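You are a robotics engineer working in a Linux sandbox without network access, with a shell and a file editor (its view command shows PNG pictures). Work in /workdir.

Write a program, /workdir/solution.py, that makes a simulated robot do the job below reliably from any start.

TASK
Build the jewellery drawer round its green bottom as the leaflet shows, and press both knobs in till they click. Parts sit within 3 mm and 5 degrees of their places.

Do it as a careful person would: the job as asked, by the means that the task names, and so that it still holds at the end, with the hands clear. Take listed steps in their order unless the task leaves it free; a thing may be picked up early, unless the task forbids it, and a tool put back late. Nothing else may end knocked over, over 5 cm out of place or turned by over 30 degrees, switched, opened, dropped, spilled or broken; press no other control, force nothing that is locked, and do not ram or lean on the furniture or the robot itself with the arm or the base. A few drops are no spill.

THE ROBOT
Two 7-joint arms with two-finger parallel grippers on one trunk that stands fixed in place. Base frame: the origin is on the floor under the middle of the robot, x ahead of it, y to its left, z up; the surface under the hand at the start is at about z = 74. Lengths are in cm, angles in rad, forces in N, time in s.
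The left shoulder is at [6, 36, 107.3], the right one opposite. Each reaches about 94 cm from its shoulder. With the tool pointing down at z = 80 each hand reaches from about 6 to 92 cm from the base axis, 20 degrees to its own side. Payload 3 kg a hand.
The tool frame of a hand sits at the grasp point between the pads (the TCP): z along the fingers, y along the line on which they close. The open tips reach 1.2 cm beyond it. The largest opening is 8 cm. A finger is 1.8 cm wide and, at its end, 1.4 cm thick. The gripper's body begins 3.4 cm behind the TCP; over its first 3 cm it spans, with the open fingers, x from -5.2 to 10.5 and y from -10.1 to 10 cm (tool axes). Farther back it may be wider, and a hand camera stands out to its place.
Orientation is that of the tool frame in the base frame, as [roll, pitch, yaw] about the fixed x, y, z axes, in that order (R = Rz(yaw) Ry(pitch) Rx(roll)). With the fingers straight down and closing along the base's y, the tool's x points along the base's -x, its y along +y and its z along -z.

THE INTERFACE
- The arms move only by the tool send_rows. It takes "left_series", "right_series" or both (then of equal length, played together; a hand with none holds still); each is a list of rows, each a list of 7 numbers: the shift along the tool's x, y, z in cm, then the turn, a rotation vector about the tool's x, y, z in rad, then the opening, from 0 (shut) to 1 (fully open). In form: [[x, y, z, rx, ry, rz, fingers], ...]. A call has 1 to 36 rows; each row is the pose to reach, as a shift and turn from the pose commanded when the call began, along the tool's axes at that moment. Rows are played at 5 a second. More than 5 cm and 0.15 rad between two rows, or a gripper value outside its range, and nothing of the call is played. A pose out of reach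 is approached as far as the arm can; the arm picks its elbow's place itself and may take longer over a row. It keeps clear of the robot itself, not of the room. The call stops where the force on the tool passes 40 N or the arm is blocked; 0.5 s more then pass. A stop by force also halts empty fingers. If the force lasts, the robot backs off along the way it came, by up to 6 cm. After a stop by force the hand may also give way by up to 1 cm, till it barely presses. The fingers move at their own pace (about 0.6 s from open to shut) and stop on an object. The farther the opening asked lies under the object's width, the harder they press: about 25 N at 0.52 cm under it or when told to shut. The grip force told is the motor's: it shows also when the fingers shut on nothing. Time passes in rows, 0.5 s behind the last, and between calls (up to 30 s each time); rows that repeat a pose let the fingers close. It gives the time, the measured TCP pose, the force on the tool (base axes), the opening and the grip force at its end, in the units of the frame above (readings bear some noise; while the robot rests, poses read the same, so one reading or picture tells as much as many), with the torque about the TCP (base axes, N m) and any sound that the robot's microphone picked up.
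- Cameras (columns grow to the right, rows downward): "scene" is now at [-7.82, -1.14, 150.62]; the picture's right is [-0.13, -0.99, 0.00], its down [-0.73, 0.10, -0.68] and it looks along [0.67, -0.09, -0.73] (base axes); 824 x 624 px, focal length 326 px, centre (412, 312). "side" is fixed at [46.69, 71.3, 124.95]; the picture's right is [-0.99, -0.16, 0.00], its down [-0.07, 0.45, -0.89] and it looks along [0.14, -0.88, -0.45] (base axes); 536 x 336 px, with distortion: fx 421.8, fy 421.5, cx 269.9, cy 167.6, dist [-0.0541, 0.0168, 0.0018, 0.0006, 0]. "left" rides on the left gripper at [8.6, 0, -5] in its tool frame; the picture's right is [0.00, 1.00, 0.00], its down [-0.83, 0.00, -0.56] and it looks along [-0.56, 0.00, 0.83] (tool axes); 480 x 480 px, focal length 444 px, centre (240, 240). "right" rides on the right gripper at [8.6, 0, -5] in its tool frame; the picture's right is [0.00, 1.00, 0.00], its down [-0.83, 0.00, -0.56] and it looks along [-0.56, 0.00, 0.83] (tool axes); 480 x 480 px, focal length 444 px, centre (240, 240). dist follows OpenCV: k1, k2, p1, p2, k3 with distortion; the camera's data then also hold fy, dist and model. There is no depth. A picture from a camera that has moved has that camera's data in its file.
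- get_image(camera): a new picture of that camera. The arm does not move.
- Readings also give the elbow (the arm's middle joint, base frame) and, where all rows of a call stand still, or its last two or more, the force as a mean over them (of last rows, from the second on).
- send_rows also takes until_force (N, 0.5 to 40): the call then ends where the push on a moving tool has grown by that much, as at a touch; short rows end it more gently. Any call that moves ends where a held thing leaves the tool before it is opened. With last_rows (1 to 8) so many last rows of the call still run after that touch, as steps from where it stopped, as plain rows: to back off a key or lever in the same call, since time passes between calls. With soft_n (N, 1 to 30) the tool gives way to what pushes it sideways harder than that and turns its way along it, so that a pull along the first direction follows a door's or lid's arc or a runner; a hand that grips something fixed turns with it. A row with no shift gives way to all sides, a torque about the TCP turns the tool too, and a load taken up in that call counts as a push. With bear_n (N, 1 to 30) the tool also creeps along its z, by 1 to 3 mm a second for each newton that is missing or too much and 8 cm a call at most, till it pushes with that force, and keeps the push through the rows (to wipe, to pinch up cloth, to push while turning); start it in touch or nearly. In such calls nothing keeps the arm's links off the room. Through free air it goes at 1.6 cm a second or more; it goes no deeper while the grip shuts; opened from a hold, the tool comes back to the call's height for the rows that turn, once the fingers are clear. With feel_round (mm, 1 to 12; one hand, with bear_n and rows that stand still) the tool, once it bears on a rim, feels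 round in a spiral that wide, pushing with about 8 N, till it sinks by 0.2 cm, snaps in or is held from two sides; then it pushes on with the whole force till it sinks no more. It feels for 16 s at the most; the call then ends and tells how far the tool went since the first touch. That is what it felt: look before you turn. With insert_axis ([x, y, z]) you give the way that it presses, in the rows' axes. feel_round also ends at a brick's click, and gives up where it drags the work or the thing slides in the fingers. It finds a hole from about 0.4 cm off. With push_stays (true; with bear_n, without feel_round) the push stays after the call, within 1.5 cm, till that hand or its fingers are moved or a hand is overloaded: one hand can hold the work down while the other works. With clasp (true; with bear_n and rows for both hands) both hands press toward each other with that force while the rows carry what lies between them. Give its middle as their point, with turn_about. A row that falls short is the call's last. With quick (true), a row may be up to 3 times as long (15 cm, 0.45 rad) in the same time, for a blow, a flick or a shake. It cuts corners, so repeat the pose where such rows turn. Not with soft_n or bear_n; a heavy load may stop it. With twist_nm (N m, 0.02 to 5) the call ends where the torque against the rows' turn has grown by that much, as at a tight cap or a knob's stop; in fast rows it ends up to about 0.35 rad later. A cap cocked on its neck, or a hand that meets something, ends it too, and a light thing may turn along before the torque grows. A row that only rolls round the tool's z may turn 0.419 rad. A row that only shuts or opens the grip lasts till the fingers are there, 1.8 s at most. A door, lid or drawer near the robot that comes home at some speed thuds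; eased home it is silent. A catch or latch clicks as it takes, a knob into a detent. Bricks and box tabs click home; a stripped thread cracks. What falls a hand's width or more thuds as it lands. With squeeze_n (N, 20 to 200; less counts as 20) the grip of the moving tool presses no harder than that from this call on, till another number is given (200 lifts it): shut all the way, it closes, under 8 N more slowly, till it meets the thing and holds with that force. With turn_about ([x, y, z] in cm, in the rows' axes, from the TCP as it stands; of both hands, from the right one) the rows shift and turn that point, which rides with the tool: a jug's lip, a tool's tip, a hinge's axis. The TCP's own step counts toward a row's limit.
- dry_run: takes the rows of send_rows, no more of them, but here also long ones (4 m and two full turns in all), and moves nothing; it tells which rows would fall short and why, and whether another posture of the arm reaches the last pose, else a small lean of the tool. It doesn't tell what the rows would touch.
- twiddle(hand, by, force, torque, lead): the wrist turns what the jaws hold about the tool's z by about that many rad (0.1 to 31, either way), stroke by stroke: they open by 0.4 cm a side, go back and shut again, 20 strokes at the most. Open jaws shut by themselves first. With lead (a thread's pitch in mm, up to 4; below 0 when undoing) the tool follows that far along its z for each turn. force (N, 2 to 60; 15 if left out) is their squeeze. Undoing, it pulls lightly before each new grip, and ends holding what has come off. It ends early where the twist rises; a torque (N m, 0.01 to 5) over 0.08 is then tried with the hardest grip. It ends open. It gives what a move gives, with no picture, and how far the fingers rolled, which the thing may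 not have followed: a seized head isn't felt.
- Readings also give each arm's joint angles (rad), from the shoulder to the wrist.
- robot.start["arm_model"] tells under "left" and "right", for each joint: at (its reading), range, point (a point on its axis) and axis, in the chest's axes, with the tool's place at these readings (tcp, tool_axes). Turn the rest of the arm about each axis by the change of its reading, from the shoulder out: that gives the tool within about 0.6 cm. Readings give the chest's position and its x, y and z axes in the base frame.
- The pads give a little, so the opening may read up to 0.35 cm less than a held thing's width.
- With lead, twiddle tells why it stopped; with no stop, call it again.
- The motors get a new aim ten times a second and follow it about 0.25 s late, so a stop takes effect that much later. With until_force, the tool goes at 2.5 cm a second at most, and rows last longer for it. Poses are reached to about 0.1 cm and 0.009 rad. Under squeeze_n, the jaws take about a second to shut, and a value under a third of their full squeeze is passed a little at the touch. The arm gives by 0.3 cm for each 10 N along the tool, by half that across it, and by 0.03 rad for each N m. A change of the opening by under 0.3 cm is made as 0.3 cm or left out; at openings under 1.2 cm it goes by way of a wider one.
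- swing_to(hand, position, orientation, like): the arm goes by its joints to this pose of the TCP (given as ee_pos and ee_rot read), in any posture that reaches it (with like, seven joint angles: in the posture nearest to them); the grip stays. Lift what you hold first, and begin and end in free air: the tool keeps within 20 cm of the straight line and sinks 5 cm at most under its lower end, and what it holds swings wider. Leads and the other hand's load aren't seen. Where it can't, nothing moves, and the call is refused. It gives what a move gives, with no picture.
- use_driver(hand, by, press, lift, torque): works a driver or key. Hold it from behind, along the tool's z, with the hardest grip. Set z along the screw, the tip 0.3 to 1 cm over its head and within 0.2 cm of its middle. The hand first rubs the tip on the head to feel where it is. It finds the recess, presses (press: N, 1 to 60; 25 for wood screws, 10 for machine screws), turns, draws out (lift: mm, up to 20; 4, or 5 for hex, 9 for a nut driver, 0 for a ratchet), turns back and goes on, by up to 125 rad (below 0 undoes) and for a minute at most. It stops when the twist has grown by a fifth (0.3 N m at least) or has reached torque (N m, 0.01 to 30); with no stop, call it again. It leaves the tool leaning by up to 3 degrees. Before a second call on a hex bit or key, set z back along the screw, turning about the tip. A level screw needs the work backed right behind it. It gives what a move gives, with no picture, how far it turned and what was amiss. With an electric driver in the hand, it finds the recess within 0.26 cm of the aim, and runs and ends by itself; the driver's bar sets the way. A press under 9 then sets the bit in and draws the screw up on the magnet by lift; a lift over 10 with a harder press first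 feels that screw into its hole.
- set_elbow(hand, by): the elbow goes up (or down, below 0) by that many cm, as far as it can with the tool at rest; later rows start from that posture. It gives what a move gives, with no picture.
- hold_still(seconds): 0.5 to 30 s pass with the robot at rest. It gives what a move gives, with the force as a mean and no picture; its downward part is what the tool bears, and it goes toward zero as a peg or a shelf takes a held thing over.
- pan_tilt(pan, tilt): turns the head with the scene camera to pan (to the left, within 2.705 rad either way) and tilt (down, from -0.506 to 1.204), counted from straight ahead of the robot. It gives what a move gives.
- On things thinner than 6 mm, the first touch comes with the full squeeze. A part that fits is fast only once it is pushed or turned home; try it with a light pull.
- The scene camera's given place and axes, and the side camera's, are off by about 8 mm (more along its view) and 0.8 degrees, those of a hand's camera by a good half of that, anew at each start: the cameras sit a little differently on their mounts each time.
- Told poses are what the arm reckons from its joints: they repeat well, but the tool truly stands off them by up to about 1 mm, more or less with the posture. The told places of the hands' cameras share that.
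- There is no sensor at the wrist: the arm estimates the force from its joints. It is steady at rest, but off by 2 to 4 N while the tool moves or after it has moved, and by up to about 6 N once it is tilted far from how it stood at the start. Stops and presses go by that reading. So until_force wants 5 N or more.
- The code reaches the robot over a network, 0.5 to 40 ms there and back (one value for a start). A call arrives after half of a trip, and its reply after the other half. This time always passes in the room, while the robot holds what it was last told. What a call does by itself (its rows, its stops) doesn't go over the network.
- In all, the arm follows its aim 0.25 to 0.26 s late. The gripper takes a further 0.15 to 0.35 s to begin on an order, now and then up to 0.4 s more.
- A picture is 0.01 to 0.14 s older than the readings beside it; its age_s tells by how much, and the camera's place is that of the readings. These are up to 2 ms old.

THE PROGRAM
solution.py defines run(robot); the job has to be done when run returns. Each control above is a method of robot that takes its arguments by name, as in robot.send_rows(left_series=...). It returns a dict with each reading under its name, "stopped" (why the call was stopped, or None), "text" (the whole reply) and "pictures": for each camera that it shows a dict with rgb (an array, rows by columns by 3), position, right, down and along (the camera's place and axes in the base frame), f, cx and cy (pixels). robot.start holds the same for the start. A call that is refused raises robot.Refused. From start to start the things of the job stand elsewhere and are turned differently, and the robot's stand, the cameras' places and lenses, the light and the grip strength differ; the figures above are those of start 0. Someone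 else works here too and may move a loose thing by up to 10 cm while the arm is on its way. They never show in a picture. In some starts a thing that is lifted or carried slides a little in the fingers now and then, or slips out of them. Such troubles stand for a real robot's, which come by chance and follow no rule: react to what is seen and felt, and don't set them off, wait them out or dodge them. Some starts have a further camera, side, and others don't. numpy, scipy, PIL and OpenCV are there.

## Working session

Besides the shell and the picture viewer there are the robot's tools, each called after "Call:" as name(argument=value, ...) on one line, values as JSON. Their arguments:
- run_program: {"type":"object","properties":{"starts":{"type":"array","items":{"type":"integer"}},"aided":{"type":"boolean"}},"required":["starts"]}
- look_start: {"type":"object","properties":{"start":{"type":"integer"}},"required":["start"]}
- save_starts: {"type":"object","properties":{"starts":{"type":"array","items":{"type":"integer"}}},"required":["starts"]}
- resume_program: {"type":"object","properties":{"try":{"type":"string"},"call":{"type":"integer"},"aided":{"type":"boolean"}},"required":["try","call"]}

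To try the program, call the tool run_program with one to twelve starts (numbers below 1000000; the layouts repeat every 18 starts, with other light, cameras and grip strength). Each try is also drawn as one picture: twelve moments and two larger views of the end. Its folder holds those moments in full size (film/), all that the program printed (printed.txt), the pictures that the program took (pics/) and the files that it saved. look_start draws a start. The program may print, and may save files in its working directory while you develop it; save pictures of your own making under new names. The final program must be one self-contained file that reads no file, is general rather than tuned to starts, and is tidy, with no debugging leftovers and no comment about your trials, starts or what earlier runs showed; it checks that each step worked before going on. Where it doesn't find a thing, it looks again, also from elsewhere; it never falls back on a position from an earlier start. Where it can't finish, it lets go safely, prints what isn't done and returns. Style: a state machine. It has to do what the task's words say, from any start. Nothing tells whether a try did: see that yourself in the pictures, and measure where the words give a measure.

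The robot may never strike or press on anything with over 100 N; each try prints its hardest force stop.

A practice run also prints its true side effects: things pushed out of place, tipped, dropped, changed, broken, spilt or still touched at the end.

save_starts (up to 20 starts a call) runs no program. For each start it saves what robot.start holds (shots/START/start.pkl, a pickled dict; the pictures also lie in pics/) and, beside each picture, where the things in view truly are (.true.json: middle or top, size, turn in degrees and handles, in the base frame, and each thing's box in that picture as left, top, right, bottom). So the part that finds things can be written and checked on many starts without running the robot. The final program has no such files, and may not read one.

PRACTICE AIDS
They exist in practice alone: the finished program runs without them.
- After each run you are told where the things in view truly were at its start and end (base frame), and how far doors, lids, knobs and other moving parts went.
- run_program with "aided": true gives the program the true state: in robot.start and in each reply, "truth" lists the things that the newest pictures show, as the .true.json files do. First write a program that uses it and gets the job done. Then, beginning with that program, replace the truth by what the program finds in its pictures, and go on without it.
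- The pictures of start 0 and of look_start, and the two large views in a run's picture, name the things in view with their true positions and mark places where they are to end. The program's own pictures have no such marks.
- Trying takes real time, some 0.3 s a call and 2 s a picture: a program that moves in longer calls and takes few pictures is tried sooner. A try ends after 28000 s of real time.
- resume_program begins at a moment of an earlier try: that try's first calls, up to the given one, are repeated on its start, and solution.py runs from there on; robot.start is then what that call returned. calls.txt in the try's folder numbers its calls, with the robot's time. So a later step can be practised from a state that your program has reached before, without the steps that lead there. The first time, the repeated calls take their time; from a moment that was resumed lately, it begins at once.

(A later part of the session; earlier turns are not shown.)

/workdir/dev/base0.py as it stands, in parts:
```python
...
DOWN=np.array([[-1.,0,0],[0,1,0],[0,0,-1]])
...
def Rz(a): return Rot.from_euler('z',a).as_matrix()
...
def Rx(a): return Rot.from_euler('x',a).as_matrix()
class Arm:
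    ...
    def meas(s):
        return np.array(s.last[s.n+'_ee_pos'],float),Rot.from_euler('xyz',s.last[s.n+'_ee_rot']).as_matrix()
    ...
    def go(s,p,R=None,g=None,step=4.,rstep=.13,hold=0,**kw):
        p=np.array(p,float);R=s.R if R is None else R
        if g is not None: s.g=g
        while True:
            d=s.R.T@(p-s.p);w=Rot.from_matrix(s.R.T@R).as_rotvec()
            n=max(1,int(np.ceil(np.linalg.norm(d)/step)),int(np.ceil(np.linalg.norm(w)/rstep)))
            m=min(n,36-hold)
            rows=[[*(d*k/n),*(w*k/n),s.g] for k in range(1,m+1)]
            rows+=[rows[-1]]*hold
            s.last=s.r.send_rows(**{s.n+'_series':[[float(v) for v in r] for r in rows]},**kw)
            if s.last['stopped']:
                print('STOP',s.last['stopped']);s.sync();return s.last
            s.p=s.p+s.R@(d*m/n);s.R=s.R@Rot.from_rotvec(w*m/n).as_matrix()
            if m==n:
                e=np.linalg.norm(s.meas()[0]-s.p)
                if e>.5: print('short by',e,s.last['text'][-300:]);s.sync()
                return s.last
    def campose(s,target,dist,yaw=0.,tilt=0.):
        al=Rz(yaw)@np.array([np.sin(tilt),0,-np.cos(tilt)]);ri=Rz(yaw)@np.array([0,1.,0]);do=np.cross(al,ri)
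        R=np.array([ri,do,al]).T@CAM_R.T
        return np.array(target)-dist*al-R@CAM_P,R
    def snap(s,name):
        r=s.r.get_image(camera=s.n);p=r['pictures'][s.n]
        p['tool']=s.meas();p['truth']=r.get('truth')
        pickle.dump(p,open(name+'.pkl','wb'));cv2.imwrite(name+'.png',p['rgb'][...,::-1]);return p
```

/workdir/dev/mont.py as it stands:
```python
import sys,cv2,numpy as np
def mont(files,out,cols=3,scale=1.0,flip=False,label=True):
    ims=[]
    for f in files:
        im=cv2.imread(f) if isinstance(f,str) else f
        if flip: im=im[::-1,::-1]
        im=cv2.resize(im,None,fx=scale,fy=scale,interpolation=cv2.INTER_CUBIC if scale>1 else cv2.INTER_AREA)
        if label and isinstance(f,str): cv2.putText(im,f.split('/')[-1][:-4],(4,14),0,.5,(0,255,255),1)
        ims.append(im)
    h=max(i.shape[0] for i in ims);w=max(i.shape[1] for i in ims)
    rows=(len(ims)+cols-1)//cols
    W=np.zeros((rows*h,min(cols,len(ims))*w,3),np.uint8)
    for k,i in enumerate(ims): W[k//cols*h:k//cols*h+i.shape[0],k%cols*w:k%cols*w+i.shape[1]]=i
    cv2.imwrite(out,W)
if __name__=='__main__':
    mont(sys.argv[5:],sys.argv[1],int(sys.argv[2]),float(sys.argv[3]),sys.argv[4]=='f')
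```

```bash
cd /workdir; python3 - <<'EOF'
s=open('dev/base0.py').read()
s=s.replace("s.last['text'][-300:])","[l for l in s.last['text'].split('\\n') if 'row' in l])")
s=s.replace("p['tool']=s.meas();","p['tool']=s.meas();p['q']=s.last[s.n+'_joint angles'];p['hand']=s.n;p['gap']=s.last[s.n+'_finger_gap'];")
s+='''
    def view(A,tg,d,yaw,tilt,name,safe=88):
        p,Q=A.campose(tg,d,yaw,tilt)
        if p[2]<81.5: print('low',name,p);return
        if A.p[2]<safe: A.go([A.p[0],A.p[1],safe])
        if p[2]<safe: A.go([p[0],p[1],safe],Q)
        A.go(p,Q,hold=2);A.snap(name)
    def say(s,tag):
        r=s.last;n=s.n
        print(tag,'t',r['clock'],'pos',r[n+'_ee_pos'],'F',r[n+'_ft_force'],'gap',r[n+'_finger_gap'],'grip',r[n+'_finger_force'],r['stopped'],[l for l in r['text'].split('\\n') if not l.startswith(('left','right','chest','head','clock'))])
'''
open('dev/base0.py','w').write(s)
EOF
cat > dev/ex3.py <<'EOF'
def run(robot):
    L=Arm(robot,'left');R=Arm(robot,'right')
    L.go([45,45,110]);R.go([55,-35,110])
    v=R.view
    for k,(y,t) in enumerate([(0,.6),(.7,.6),(1.4,.6),(1.4,.2),(.7,.1),(0,.1),(-.7,.2),(-1.2,.5)]):
        v([58,-24,74],30,y,t,'Rcal%d'%k)
    v([69.8,-27,75],19,0,.15,'roll_top');v([54.7,-39.1,75],19,0,.1,'pil_top');v([51.9,-25.2,75],18,0,.1,'cov_top');v([62,-36,75],18,0,.1,'jig_top')
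    v([44.5,-20.5,75],18,0,.1,'knob_top')
    for k,y in enumerate([-14,-6,2]): v([49.5,y,79],14,0,.05,'fe_top%d'%k)
    v([66,-10,74],22,0,.2,'bot_top');v([66,-5,74],30,0,.4,'bot_top2')
    R.go([R.p[0],R.p[1],100]);R.go([55,-35,105],DOWN)
    L.go([60,20,110])
    v=L.view
    for k,(y,t) in enumerate([(0,.6),(-.7,.6),(-1.4,.6),(-1.4,.2),(-.7,.1),(0,.2),(.7,.3),(1.2,.6)]):
        v([62,14,75],30,y,t,'Lcal%d'%k)
    for k,x in enumerate([62,68,73]): v([x,12.2,79],14,-1.2,.05,'side_top%d'%k)
    v([68.3,21,76.8],18,-1.2,.05,'sd_top2');v([55.8,12,76.8],18,0,.05,'ld_top0');v([55.8,23,76.8],18,0,.05,'ld_top1');v([50.6,13.6,78.2],14,0,0,'pull_top')
    L.go([L.p[0],L.p[1],100]);L.go([60,10,95],DOWN)
    # the left gripper as the right camera sees it
    R.view([60,10,96],28,1.57,1.2,'grip_a')
    L.go([60,10,95],Rz(-1.57)@DOWN);R.snap('grip_b');L.go(L.p,g=.25,hold=5);R.snap('grip_c');L.snap('Lgap2');L.go(L.p,g=0,hold=5);L.snap('Lgap0');L.go(L.p,g=.5,hold=5);L.snap('Lgap4')
    # lift a side and look at it
    L.go([68.3,14.5,90],DOWN,g=.35);L.go([68.3,14.5,78.3],hold=1);L.say('down');L.snap('side_pre');L.go(L.p,g=0,hold=4,squeeze_n=40);L.say('shut');L.snap('side_held')
    L.go([68.3,14.5,82],step=1);L.say('up');L.go([60,10,95]);L.say('show');L.snap('side_held2')
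    R.view([60,10,93],22,1.57,1.3,'side_in');L.go([60,10,95],Rx(-.7)@DOWN);R.snap('side_under');L.go([60,10,95],Rz(-1.57)@DOWN);R.snap('side_tail');L.go([60,10,95],Rz(1.57)@DOWN);R.snap('side_rear')
    R.go([55,-35,105],DOWN)
    L.go([68.3,14.5,85],DOWN);L.go([68.3,14.5,78.3],step=.5,hold=2);L.say('back');L.go(L.p,g=.35,hold=4);L.go([68.3,14.5,90])
    # the face
    Q=Rz(np.radians(-88))@DOWN
    L.go([52.5,-5.4,90],Q,g=.4);L.go([52.5,-5.4,78.2],hold=1);L.snap('face_pre');L.go(L.p,g=0,hold=4);L.say('shut');L.snap('face_held');L.go([52.5,-5.4,90]);L.go([60,10,95],DOWN);L.say('show')
    R.view([60,10,93],25,1.57,1.3,'face_a');L.go([60,10,95],Rx(-.7)@DOWN);R.snap('face_under');L.go([60,10,95],Rz(-1.57)@DOWN);L.go([60,10,95],Rz(-3.1)@DOWN);R.snap('face_b');L.go([60,10,95],Rx(-.7)@Rz(-3.1)@DOWN);R.snap('face_under_b')
    L.say('end')
EOF
cat dev/base0.py dev/ex3.py > solution.py
```

```text
(no output)
```

Call:
run_program(starts=[3], aided=true)

```text
start 3: the program ran to its end; ended at 176 s after 152 calls; force stops 0; side effects: dr face is still touched; picture: runs/005_start3/film.png
truly, at the start (base frame, cm): lined drawer bottom middle [68.6, -4.4, 74.2], turned -86.0 degrees; drawer face middle [52.5, -5.4, 76.5], turned -88.0 degrees; drawer end middle [46.2, -7.0, 76.8], turned -90.0 degrees; drawer side middle [68.3, 14.5, 76.8], turned -90.0 degrees; short divider middle [68.3, 23.0, 75.6], turned -90.0 degrees; drawer side middle [68.3, 10.0, 76.8], turned -90.0 degrees; short divider middle [68.3, 18.8, 75.6], turned -90.0 degrees; long divider middle [55.8, 17.5, 75.6], turned -90.0 degrees; ring roll middle [69.8, -24.5, 75.4], turned 39.0 degrees; ring roll middle [71.9, -37.9, 75.4], turned -56.0 degrees; ring roll middle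 [68.5, -31.2, 75.4], turned -21.0 degrees; watch pillow middle [54.7, -39.1, 75.8], turned 51.0 degrees; small cover middle [51.9, -25.2, 74.5], turned -18.0 degrees; drawer pull middle [51.2, 16.1, 76.1], turned 120.0 degrees; small cover middle [45.5, -37.1, 74.5], turned -100.0 degrees; drawer pull middle [50.0, 11.2, 76.1], turned -20.0 degrees
truly, at the end (base frame, cm): lined drawer bottom middle [68.6, -4.4, 74.2], turned -86.0 degrees; drawer face middle [59.9, 8.9, 93.7], turned -178.0 degrees; drawer end middle [46.2, -7.0, 76.8], turned -90.0 degrees; drawer side middle [68.3, 14.5, 76.8], turned -90.0 degrees; short divider middle [68.3, 23.0, 75.6], turned -90.0 degrees; drawer side middle [68.3, 10.0, 76.8], turned -90.0 degrees; short divider middle [68.3, 18.8, 75.6], turned -90.0 degrees; long divider middle [55.8, 17.5, 75.6], turned -90.0 degrees; ring roll middle [69.8, -24.5, 75.4], turned 39.0 degrees; ring roll middle [71.9, -37.9, 75.4], turned -56.0 degrees; ring roll middle [68.5, -31.2, 75.4], turned -21.0 degrees; watch pillow middle [54.7, -39.1, 75.8], turned 51.0 degrees; small cover middle [51.9, -25.2, 74.5], turned -18.0 degrees; drawer pull middle [51.2, 16.1, 76.1], turned 120.0 degrees; small cover middle [45.5, -37.1, 74.5], turned -100.0 degrees; drawer pull middle [50.0, 11.2, 76.1], turned -20.0 degrees
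short by 1.7754442904789107 ['left hand out of reach, approached as far as the arm can: row 2 (row 2: the arm is stretched; short by 1.8 cm and 0.0 rad)']
short by 3.798318320121216 ['left hand out of reach, approached as far as the arm can: row 1 (row 1: the arm is stretched; short by 1.7 cm and 0.0 rad)']
down t 122.7 pos [68.31, 14.49, 78.34] F [-0.4, -3.0, -1.4] gap 2.81 grip 0.0 None []
shut t 124.6 pos [68.3, 14.49, 78.33] F [0.4, -2.3, -1.8] gap 1.01 grip 39.1 None []
up t 125.9 pos [68.3, 14.51, 81.97] F [2.5, -1.4, -2.5] gap 1.01 grip 39.4 None []
show t 127.4 pos [60.01, 9.98, 94.89] F [1.0, -1.1, -1.3] gap 1.01 grip 39.6 None []
back t 149.2 pos [68.35, 14.5, 78.32] F [-0.4, 0.5, 1.3] gap 1.01 grip 38.8 None []
shut t 158.6 pos [52.54, -5.35, 78.23] F [1.3, -1.9, -0.4] gap 1.58 grip 38.4 None []
show t 162.8 pos [60.08, 10.05, 94.98] F [-0.3, -2.8, -2.7] gap 1.58 grip 39.1 None []
end t 175.9 pos [60.05, 9.99, 94.97] F [2.3, -0.8, -3.8] gap 1.58 grip 38.7 None []
```

```bash
cd /workdir; R=runs/005_start3; python3 dev/mont.py tmp/a.png 4 1 f $R/{grip_a,grip_b,grip_c,Lgap2,side_held,side_in,side_under,side_tail,face_held,face_a,face_under,face_under_b}.png
```

```text
(no output)
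```

View /workdir/tmp/a.png

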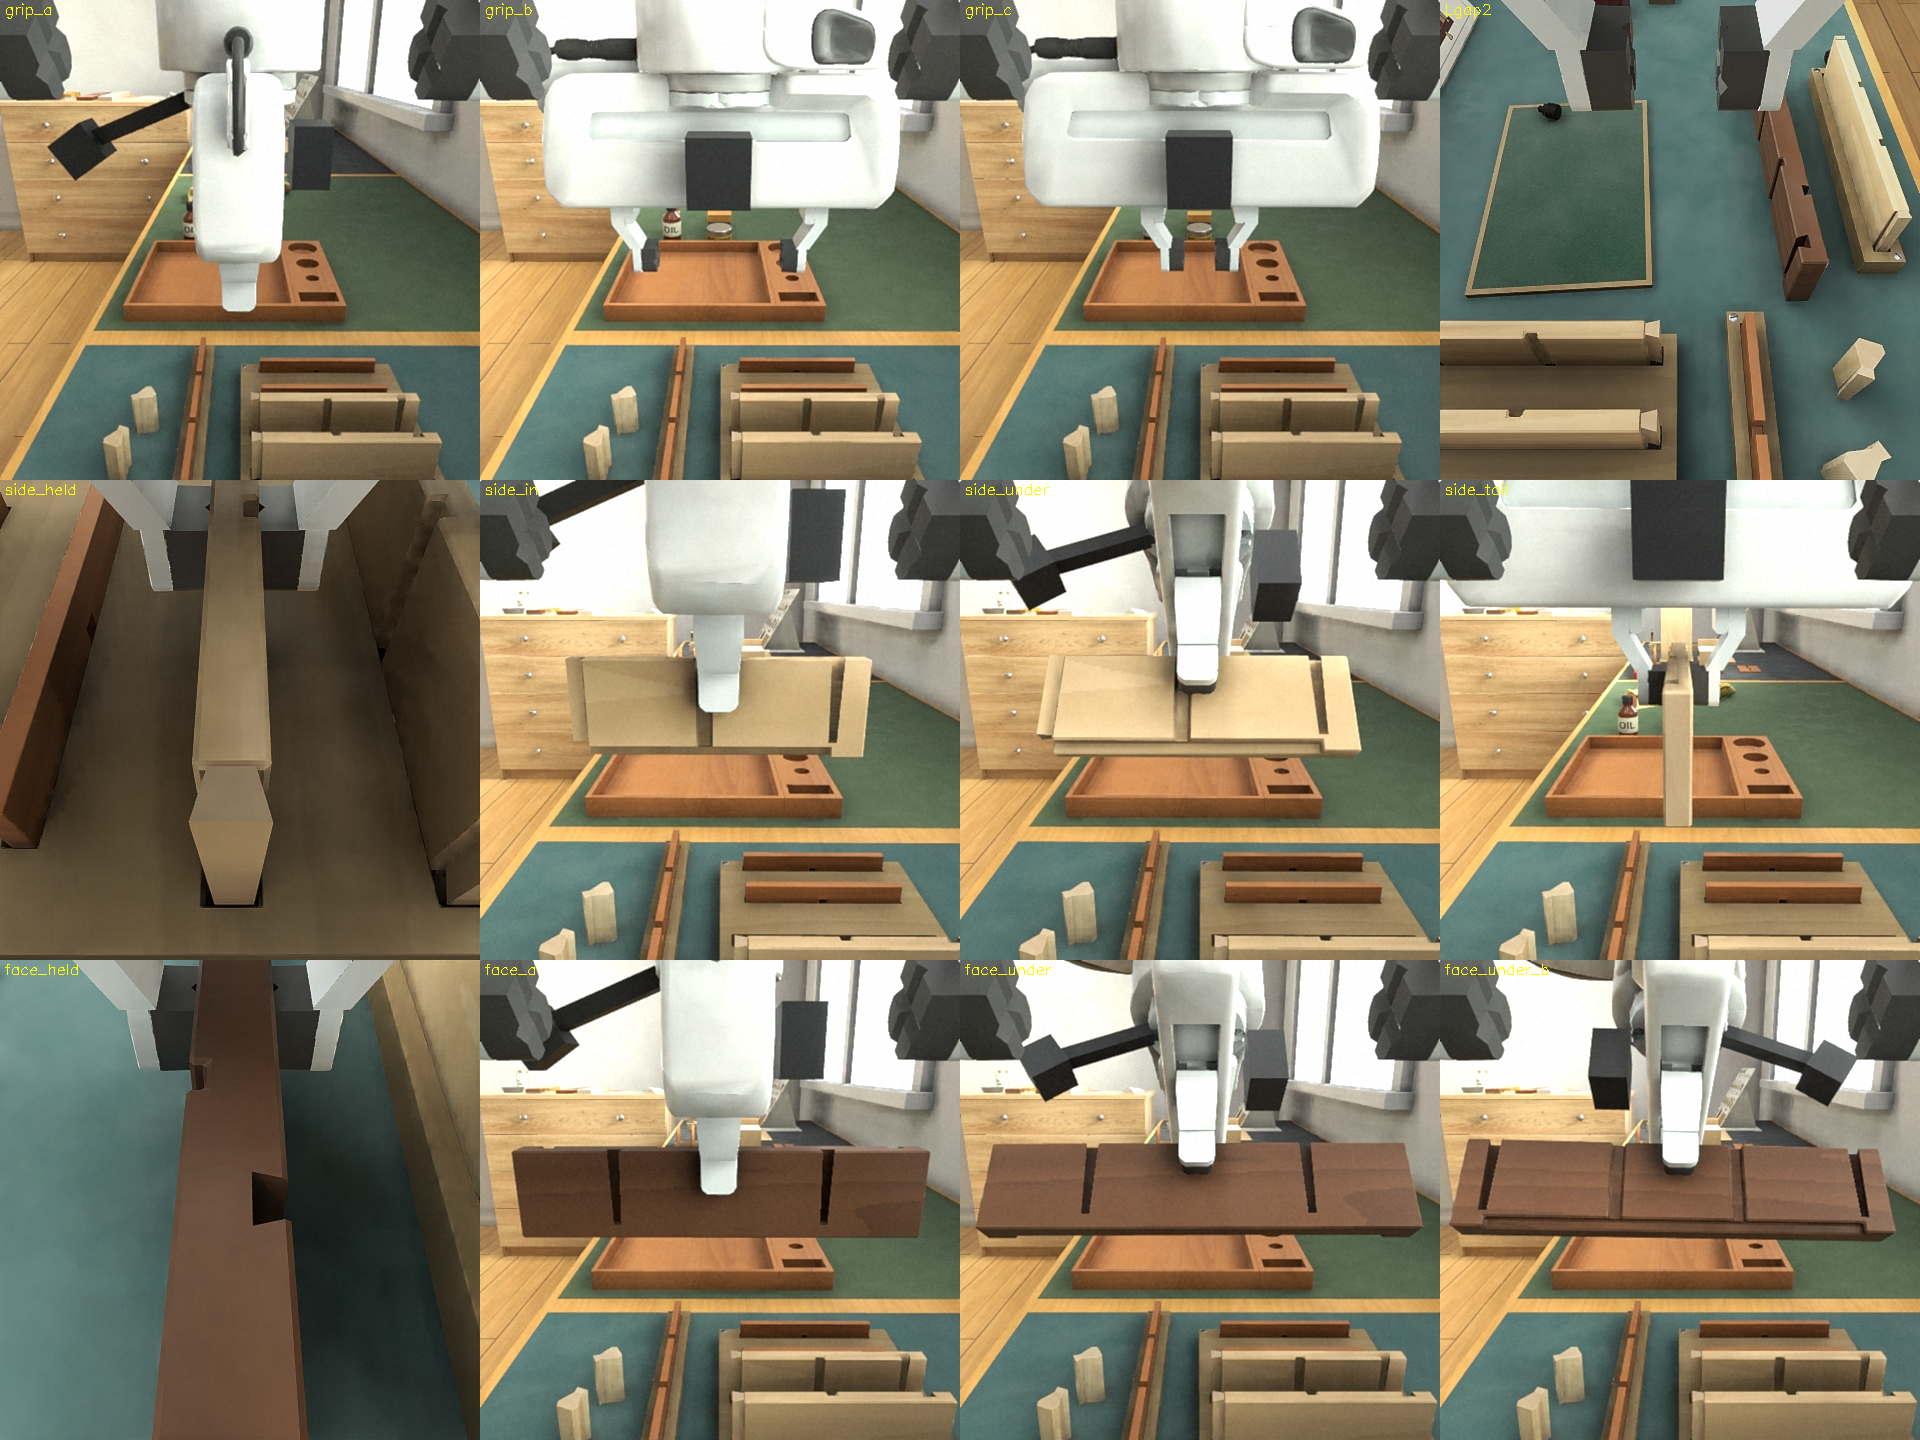

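```bash
cd /workdir; cat > dev/ba.py <<'EOF'
import pickle,glob,sys,numpy as np,cv2
from scipy.spatial.transform import Rotation as Rot
from scipy.optimize import least_squares
def load(f): return pickle.load(open(f,'rb'))
def camR(p):
    M=np.array([p['right'],p['down'],p['along']]).T;u,_,v=np.linalg.svd(M);return u@v
def run(hand,names):
    P=[load(n) for n in names]
    X=[(p['tool'][1].T@(p['position']-p['tool'][0]),Rot.from_matrix(p['tool'][1].T@camR(p)).as_rotvec()) for p in P]
    print(hand,'told cam in tool',np.mean([x[0] for x in X],0),np.std([x[0] for x in X],0),np.mean([x[1] for x in X],0),np.std([x[1] for x in X],0))
    sift=cv2.SIFT_create(contrastThreshold=.02)
    mask=np.full((480,480),255,np.uint8);mask[360:,:95]=0;mask[360:,385:]=0
    K=[sift.detectAndCompute(cv2.cvtColor(p['rgb'],cv2.COLOR_RGB2GRAY),mask) for p in P]
    M=[]
    for i in range(len(P)):
        for j in range(i):
            m=cv2.BFMatcher().knnMatch(K[i][1],K[j][1],k=2)
            for a,b in m:
                if a.distance<.7*b.distance: M.append((i,j,*K[i][0][a.queryIdx].pt,*K[j][0][a.trainIdx].pt))
    M=np.array(M);I=M[:,0].astype(int);J=M[:,1].astype(int)
    R0=np.array([camR(p) for p in P]);C0=np.array([p['position'] for p in P]);n=len(P)
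    def res(x,sel):
        e=x[9:].reshape(n,6)
        R=Rot.from_rotvec(e[:,3:]*.001).as_matrix()@R0@Rot.from_rotvec(x[3:6]).as_matrix();C=C0+R0@x[:3]+e[:,:3]*.04
        f=444+x[6];c=239.75+x[7:9]
        a=np.einsum('nij,nj->ni',R[I[sel]],np.c_[(M[sel,2:4]-c)/f,np.ones(sel.sum())]);b=np.einsum('nij,nj->ni',R[J[sel]],np.c_[(M[sel,4:6]-c)/f,np.ones(sel.sum())])
        t=C[I[sel]]-C[J[sel]];t/=np.linalg.norm(t,axis=1)[:,None]
        na=np.cross(t,a);nb=np.cross(t,b)
        return (na*b).sum(1)/np.sqrt((na**2).sum(1)+(nb**2).sum(1))*444/.3
    x=np.zeros(9+6*n);al=np.ones(len(M),bool)
    for th,w in[(40,30),(8,3),(3,1),(3,1)]:
        sel=np.abs(res(x,al))<th
        def F(x):
            r=res(x,sel);return np.r_[np.sign(r)*np.sqrt(2*np.log1p(r*r/2)),x[9:]*w,x[6:9]*PW]
        s=least_squares(F,x);x=s.x
    sd=np.sqrt(np.diag(np.linalg.inv(s.jac.T@s.jac)))
    np.set_printoptions(precision=4,suppress=True)
    print(len(M),sel.sum(),'rms px',res(x,sel).std()*.3);print(x[:9]);print(sd[:9]);print('pose dev',x[9:].reshape(n,6).std(0)*[.04,.04,.04,.001,.001,.001])
    return x[:9]
if __name__=='__main__':
  D='runs/005_start3/'
  for PW in (.01,100):
    xr=run('right',sorted(glob.glob(D+'Rcal*.pkl'))+[D+n+'.pkl' for n in('roll_top','pil_top','cov_top','jig_top','knob_top','fe_top0','bot_top','bot_top2')]+glob.glob('runs/004_start3/l[89]*.pkl')+['runs/003_start3/leaf_all.pkl']+['runs/004_start3/'+n+'.pkl' for n in ('labove','lfinal','l10','roll_end','roll_side','bot_a','faceend_front')])
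    xl=run('left',sorted(glob.glob(D+'Lcal*.pkl'))+glob.glob(D+'side_top*.pkl')+[D+n+'.pkl' for n in('sd_top2','ld_top0','ld_top1','pull_top')]+['runs/004_start3/'+n+'.pkl' for n in ('side_front','pull_a','l6','l11','l7')])
  pickle.dump({'left':xl,'right':xr},open('dev/cal3.pkl','wb'))
EOF
time python3 dev/ba.py
```

```text
right told cam in tool [ 8.49542182  0.15438208 -5.06836585] [0.01783852 0.01582404 0.0124122 ] [-0.46684951 -0.46889386  1.51983157] [0.00075203 0.00075074 0.00068898]
7824 1805 rms px 0.2818185185150178
[-0.1974  0.0186 -0.5145  0.0078  0.0034 -0.0015  2.1307  0.5145  0.8857]
[0.0193 0.0241 0.0388 0.0008 0.0008 0.0005 0.4684 0.4002 0.4143]
pose dev [0.0213 0.0199 0.0263 0.0004 0.0007 0.0006]
left told cam in tool [ 8.5864 -0.0148 -5.0241] [0.0165 0.014  0.016 ] [-0.4675 -0.4688  1.5199] [0.0012 0.0006 0.0007]
2870 888 rms px 0.32517618980847
[-0.122  -0.01   -1.0596 -0.005  -0.0004 -0.0001  0.5779 -1.0997  0.6383]
[0.0213 0.0241 0.0587 0.0013 0.0011 0.0008 0.8288 0.5113 0.615 ]
pose dev [0.0128 0.0211 0.0208 0.0005 0.0004 0.0005]
right told cam in tool [ 8.4954  0.1544 -5.0684] [0.0178 0.0158 0.0124] [-0.4668 -0.4689  1.5198] [0.0008 0.0008 0.0007]
7824 1805 rms px 0.28478738923219854
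[-0.2067 -0.0058 -0.3815  0.0096  0.0028 -0.0013  0.0005  0.0002  0.0001]
[0.0186 0.0228 0.0288 0.0005 0.0005 0.0005 0.01   0.01   0.01  ]
pose dev [0.017  0.0245 0.0247 0.0004 0.0007 0.0006]
left told cam in tool [ 8.5864 -0.0148 -5.0241] [0.0165 0.014  0.016 ] [-0.4675 -0.4688  1.5199] [0.0012 0.0006 0.0007]
2870 890 rms px 0.32853674430654195
[-0.1086 -0.0239 -1.0311 -0.0042  0.0014 -0.0003  0.     -0.0003  0.0001]
[0.0203 0.0225 0.0416 0.0006 0.0006 0.0008 0.01   0.01   0.01  ]
pose dev [0.0129 0.0194 0.0201 0.0005 0.0004 0.0005]
real	0m29.713s
user	0m54.377s
sys	0m0.688s
```

```bash
cd /workdir; cat > dev/meas.py <<'EOF'
import pickle,numpy as np,cv2,sys
sys.path.insert(0,'/workdir/dev')
from scipy.spatial.transform import Rotation as Rot
from mont import mont
CAL=pickle.load(open('/workdir/dev/cal3.pkl','rb'))
def Rz(a): return Rot.from_euler('z',a,degrees=True).as_matrix()
def cam(name,hand=None):
    import glob
    f=(glob.glob(f'/workdir/runs/00[345]_start3/{name}.pkl')+glob.glob(f'/workdir/runs/0*_start3/{name}.pkl'))[0]
    p=pickle.load(open(f,'rb'));h=p.get('hand',hand)
    M=np.array([p['right'],p['down'],p['along']]).T;u,_,v=np.linalg.svd(M);R=u@v;x=CAL[h]
    p['C']=p['position']+R@x[:3];p['R']=R@Rot.from_rotvec(x[3:6]).as_matrix();return p
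def proj(p,P):
    q=(P-p['C'])@p['R'];return 239.5+444*q[...,:2]/q[...,2:]
def plane(p,o,ex,ey,xr,yr,s=100,gain=1,tick=.5):
    X,Y=np.meshgrid(np.arange(xr[0],xr[1],1/s),np.arange(yr[1],yr[0],-1/s))
    uv=proj(p,np.array(o)+X[...,None]*ex+Y[...,None]*ey).astype('f4')
    im=cv2.remap(p['rgb'],uv[...,0],uv[...,1],cv2.INTER_CUBIC)[...,::-1]
    im=(255*(im/255.)**(1/gain)).astype(np.uint8).copy()
    for x in np.arange(np.ceil(xr[0]/tick)*tick,xr[1],tick):
        for y in np.arange(np.ceil(yr[0]/tick)*tick,yr[1],tick):
            cv2.drawMarker(im,(int(round((x-xr[0])*s)),int(round((yr[1]-y)*s))),(255,255,0),cv2.MARKER_CROSS,5,1)
        cv2.putText(im,'%g'%round(x,2),(int((x-xr[0])*s)-12,im.shape[0]-4),0,.35,(0,255,255),1)
    for y in np.arange(np.ceil(yr[0]/tick)*tick,yr[1],tick): cv2.putText(im,'%g'%round(y,2),(2,int((yr[1]-y)*s)+4),0,.35,(0,255,255),1)
    return im
def top(p,c,yaw,z,xr,yr,**k):
    R=Rz(yaw);return plane(p,[c[0],c[1],z],R[:,0],R[:,1],xr,yr,**k)
EOF
python3 - <<'EOF'
import sys;sys.path.insert(0,'/workdir/dev')
from meas import *
a=top(cam('fe_top0'),(52.5,-5.4),-88,79,(2,12),(-1.2,1.2),s=160,gain=1.5)
b=top(cam('fe_top2'),(52.5,-5.4),-88,79,(-12,-2),(-1.2,1.2),s=160,gain=1.5)
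c=top(cam('fe_top0'),(46.2,-7),-90,79.3,(2,12),(-1.2,1.2),s=160,gain=.5)
mont([a,b,c],'tmp/a.png',1)
a=top(cam('side_top0'),(68.3,14.5),0,79.3,(-8,2),(-1,1),s=160,gain=.8)
b=top(cam('side_top2'),(68.3,14.5),0,79.3,(-2,8),(-1,1),s=160,gain=.8)
c=top(cam('side_top0'),(68.3,10),0,79.3,(-8,2),(-1,1),s=160,gain=.8)
d=top(cam('side_top2'),(68.3,10),0,79.3,(-2,8),(-1,1),s=160,gain=.8)
mont([a,b,c,d],'tmp/b.png',1)
EOF
```

```text
(no output)
```

View /workdir/tmp/a.png

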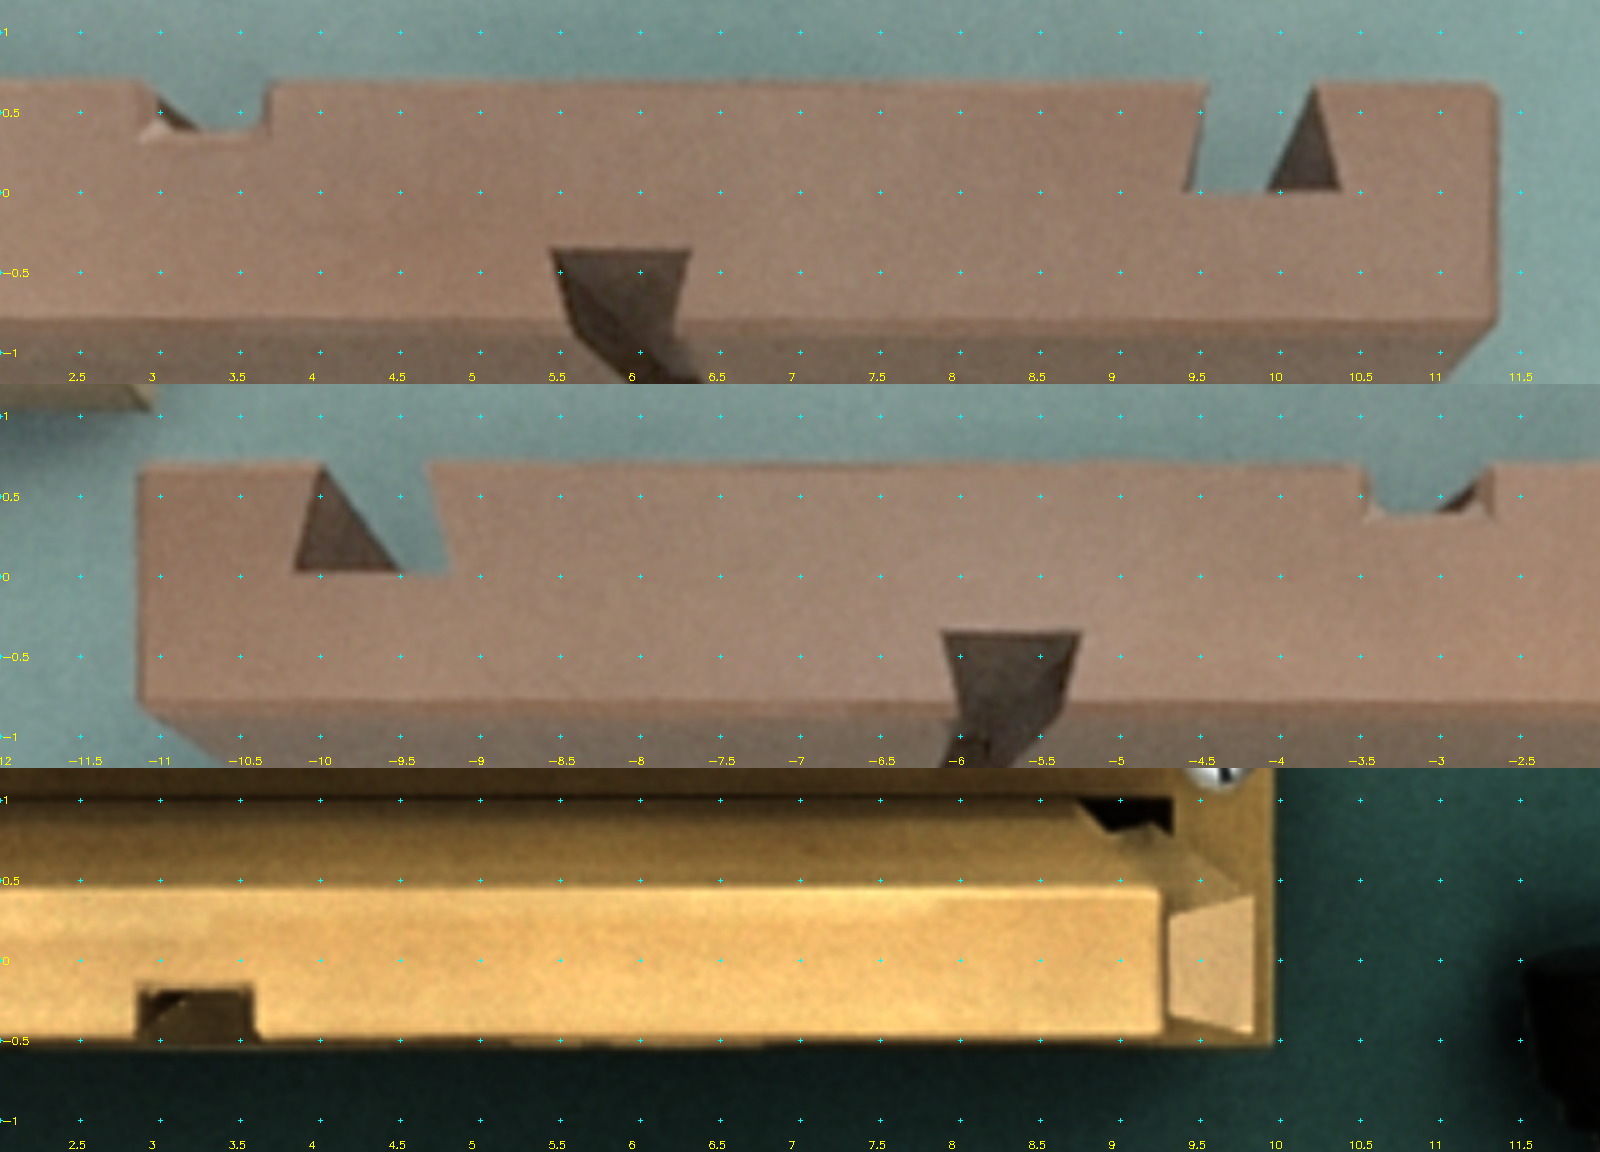

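View /workdir/tmp/b.png

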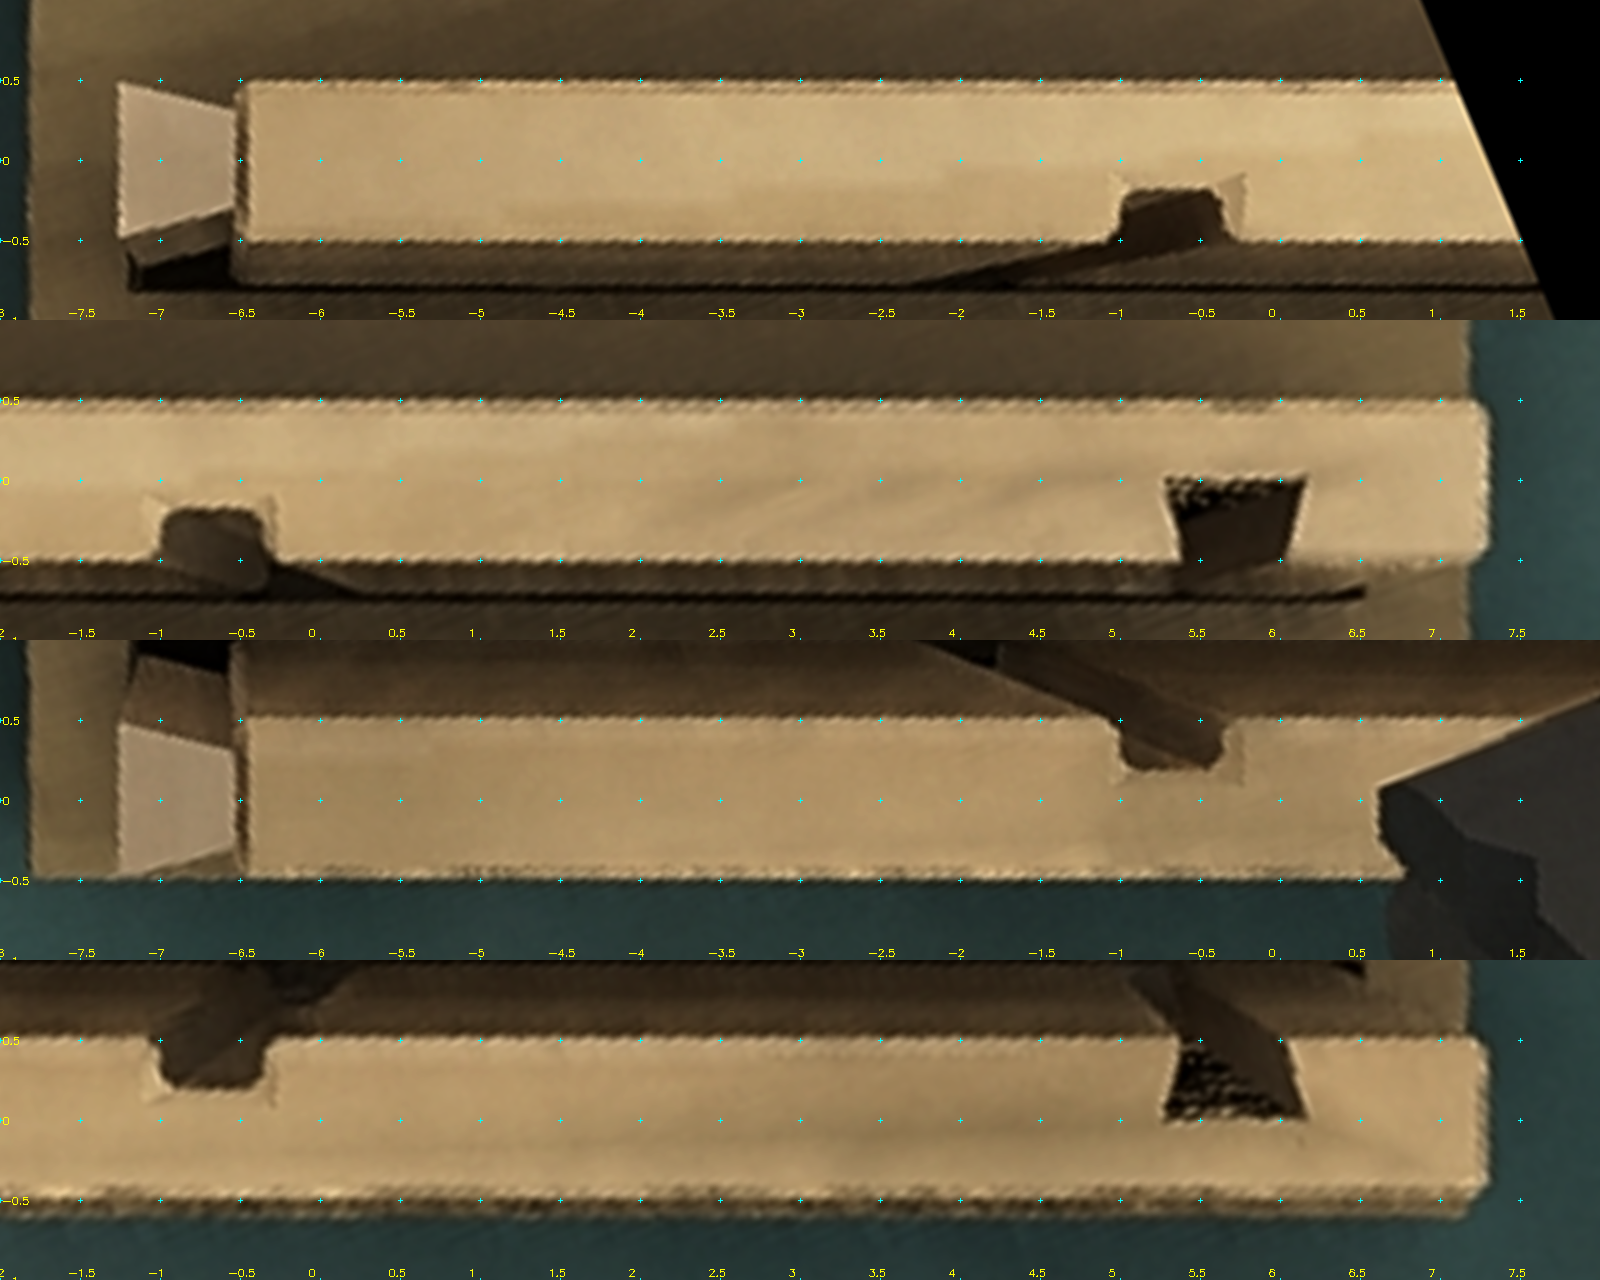

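```bash
cd /workdir; python3 - <<'EOF'
import sys;sys.path.insert(0,'/workdir/dev')
from meas import *
X,Y,Z=np.eye(3)
# side held at tool (60,10,95): part centre 1.5 below, foot at 91
a=plane(cam('side_in'),[60,9.5,91],X,Z,(-8,8),(-.6,5.5),s=100,gain=.6)
Rr=Rot.from_euler('x',-.7).as_matrix()
b=plane(cam('side_under'),np.array([60,10,95])+Rr@[0,-.5,-4],X,Rr@Z,(-8,8),(-1.2,3),s=100,gain=.6)
Q=Rr@Rot.from_euler('z',-3.1).as_matrix()
c=plane(cam('face_under_b'),np.array([60,10,95])+Q@[0,.8,-4.2],-Q@X,Q@Z,(-4,12),(-1.2,5.5),s=100,gain=1.6)
mont([a,b,c],'tmp/a.png',1)
a=plane(cam('face_a'),[60,9.2,90.8],X,Z,(3,12),(-.6,5.5),s=100,gain=1.8)
b=plane(cam('side_front','left'),[61,14.5,74.3],-Y,Z,(-1.5,6),(-.6,5.5),s=100,gain=1)
c=plane(cam('faceend_side','right'),[46.2,-16.8,74.3],X,Z,(-2.5,6.5),(-.6,5.5),s=100,gain=.8)
d=plane(cam('end_front0','right'),[45.7,-7,74.3],-Y,Z,(2.5,11),(-.6,5.5),s=100,gain=.8)
mont([a,b,c,d],'tmp/b.png',2)
EOF
```

```text
(no output)
```

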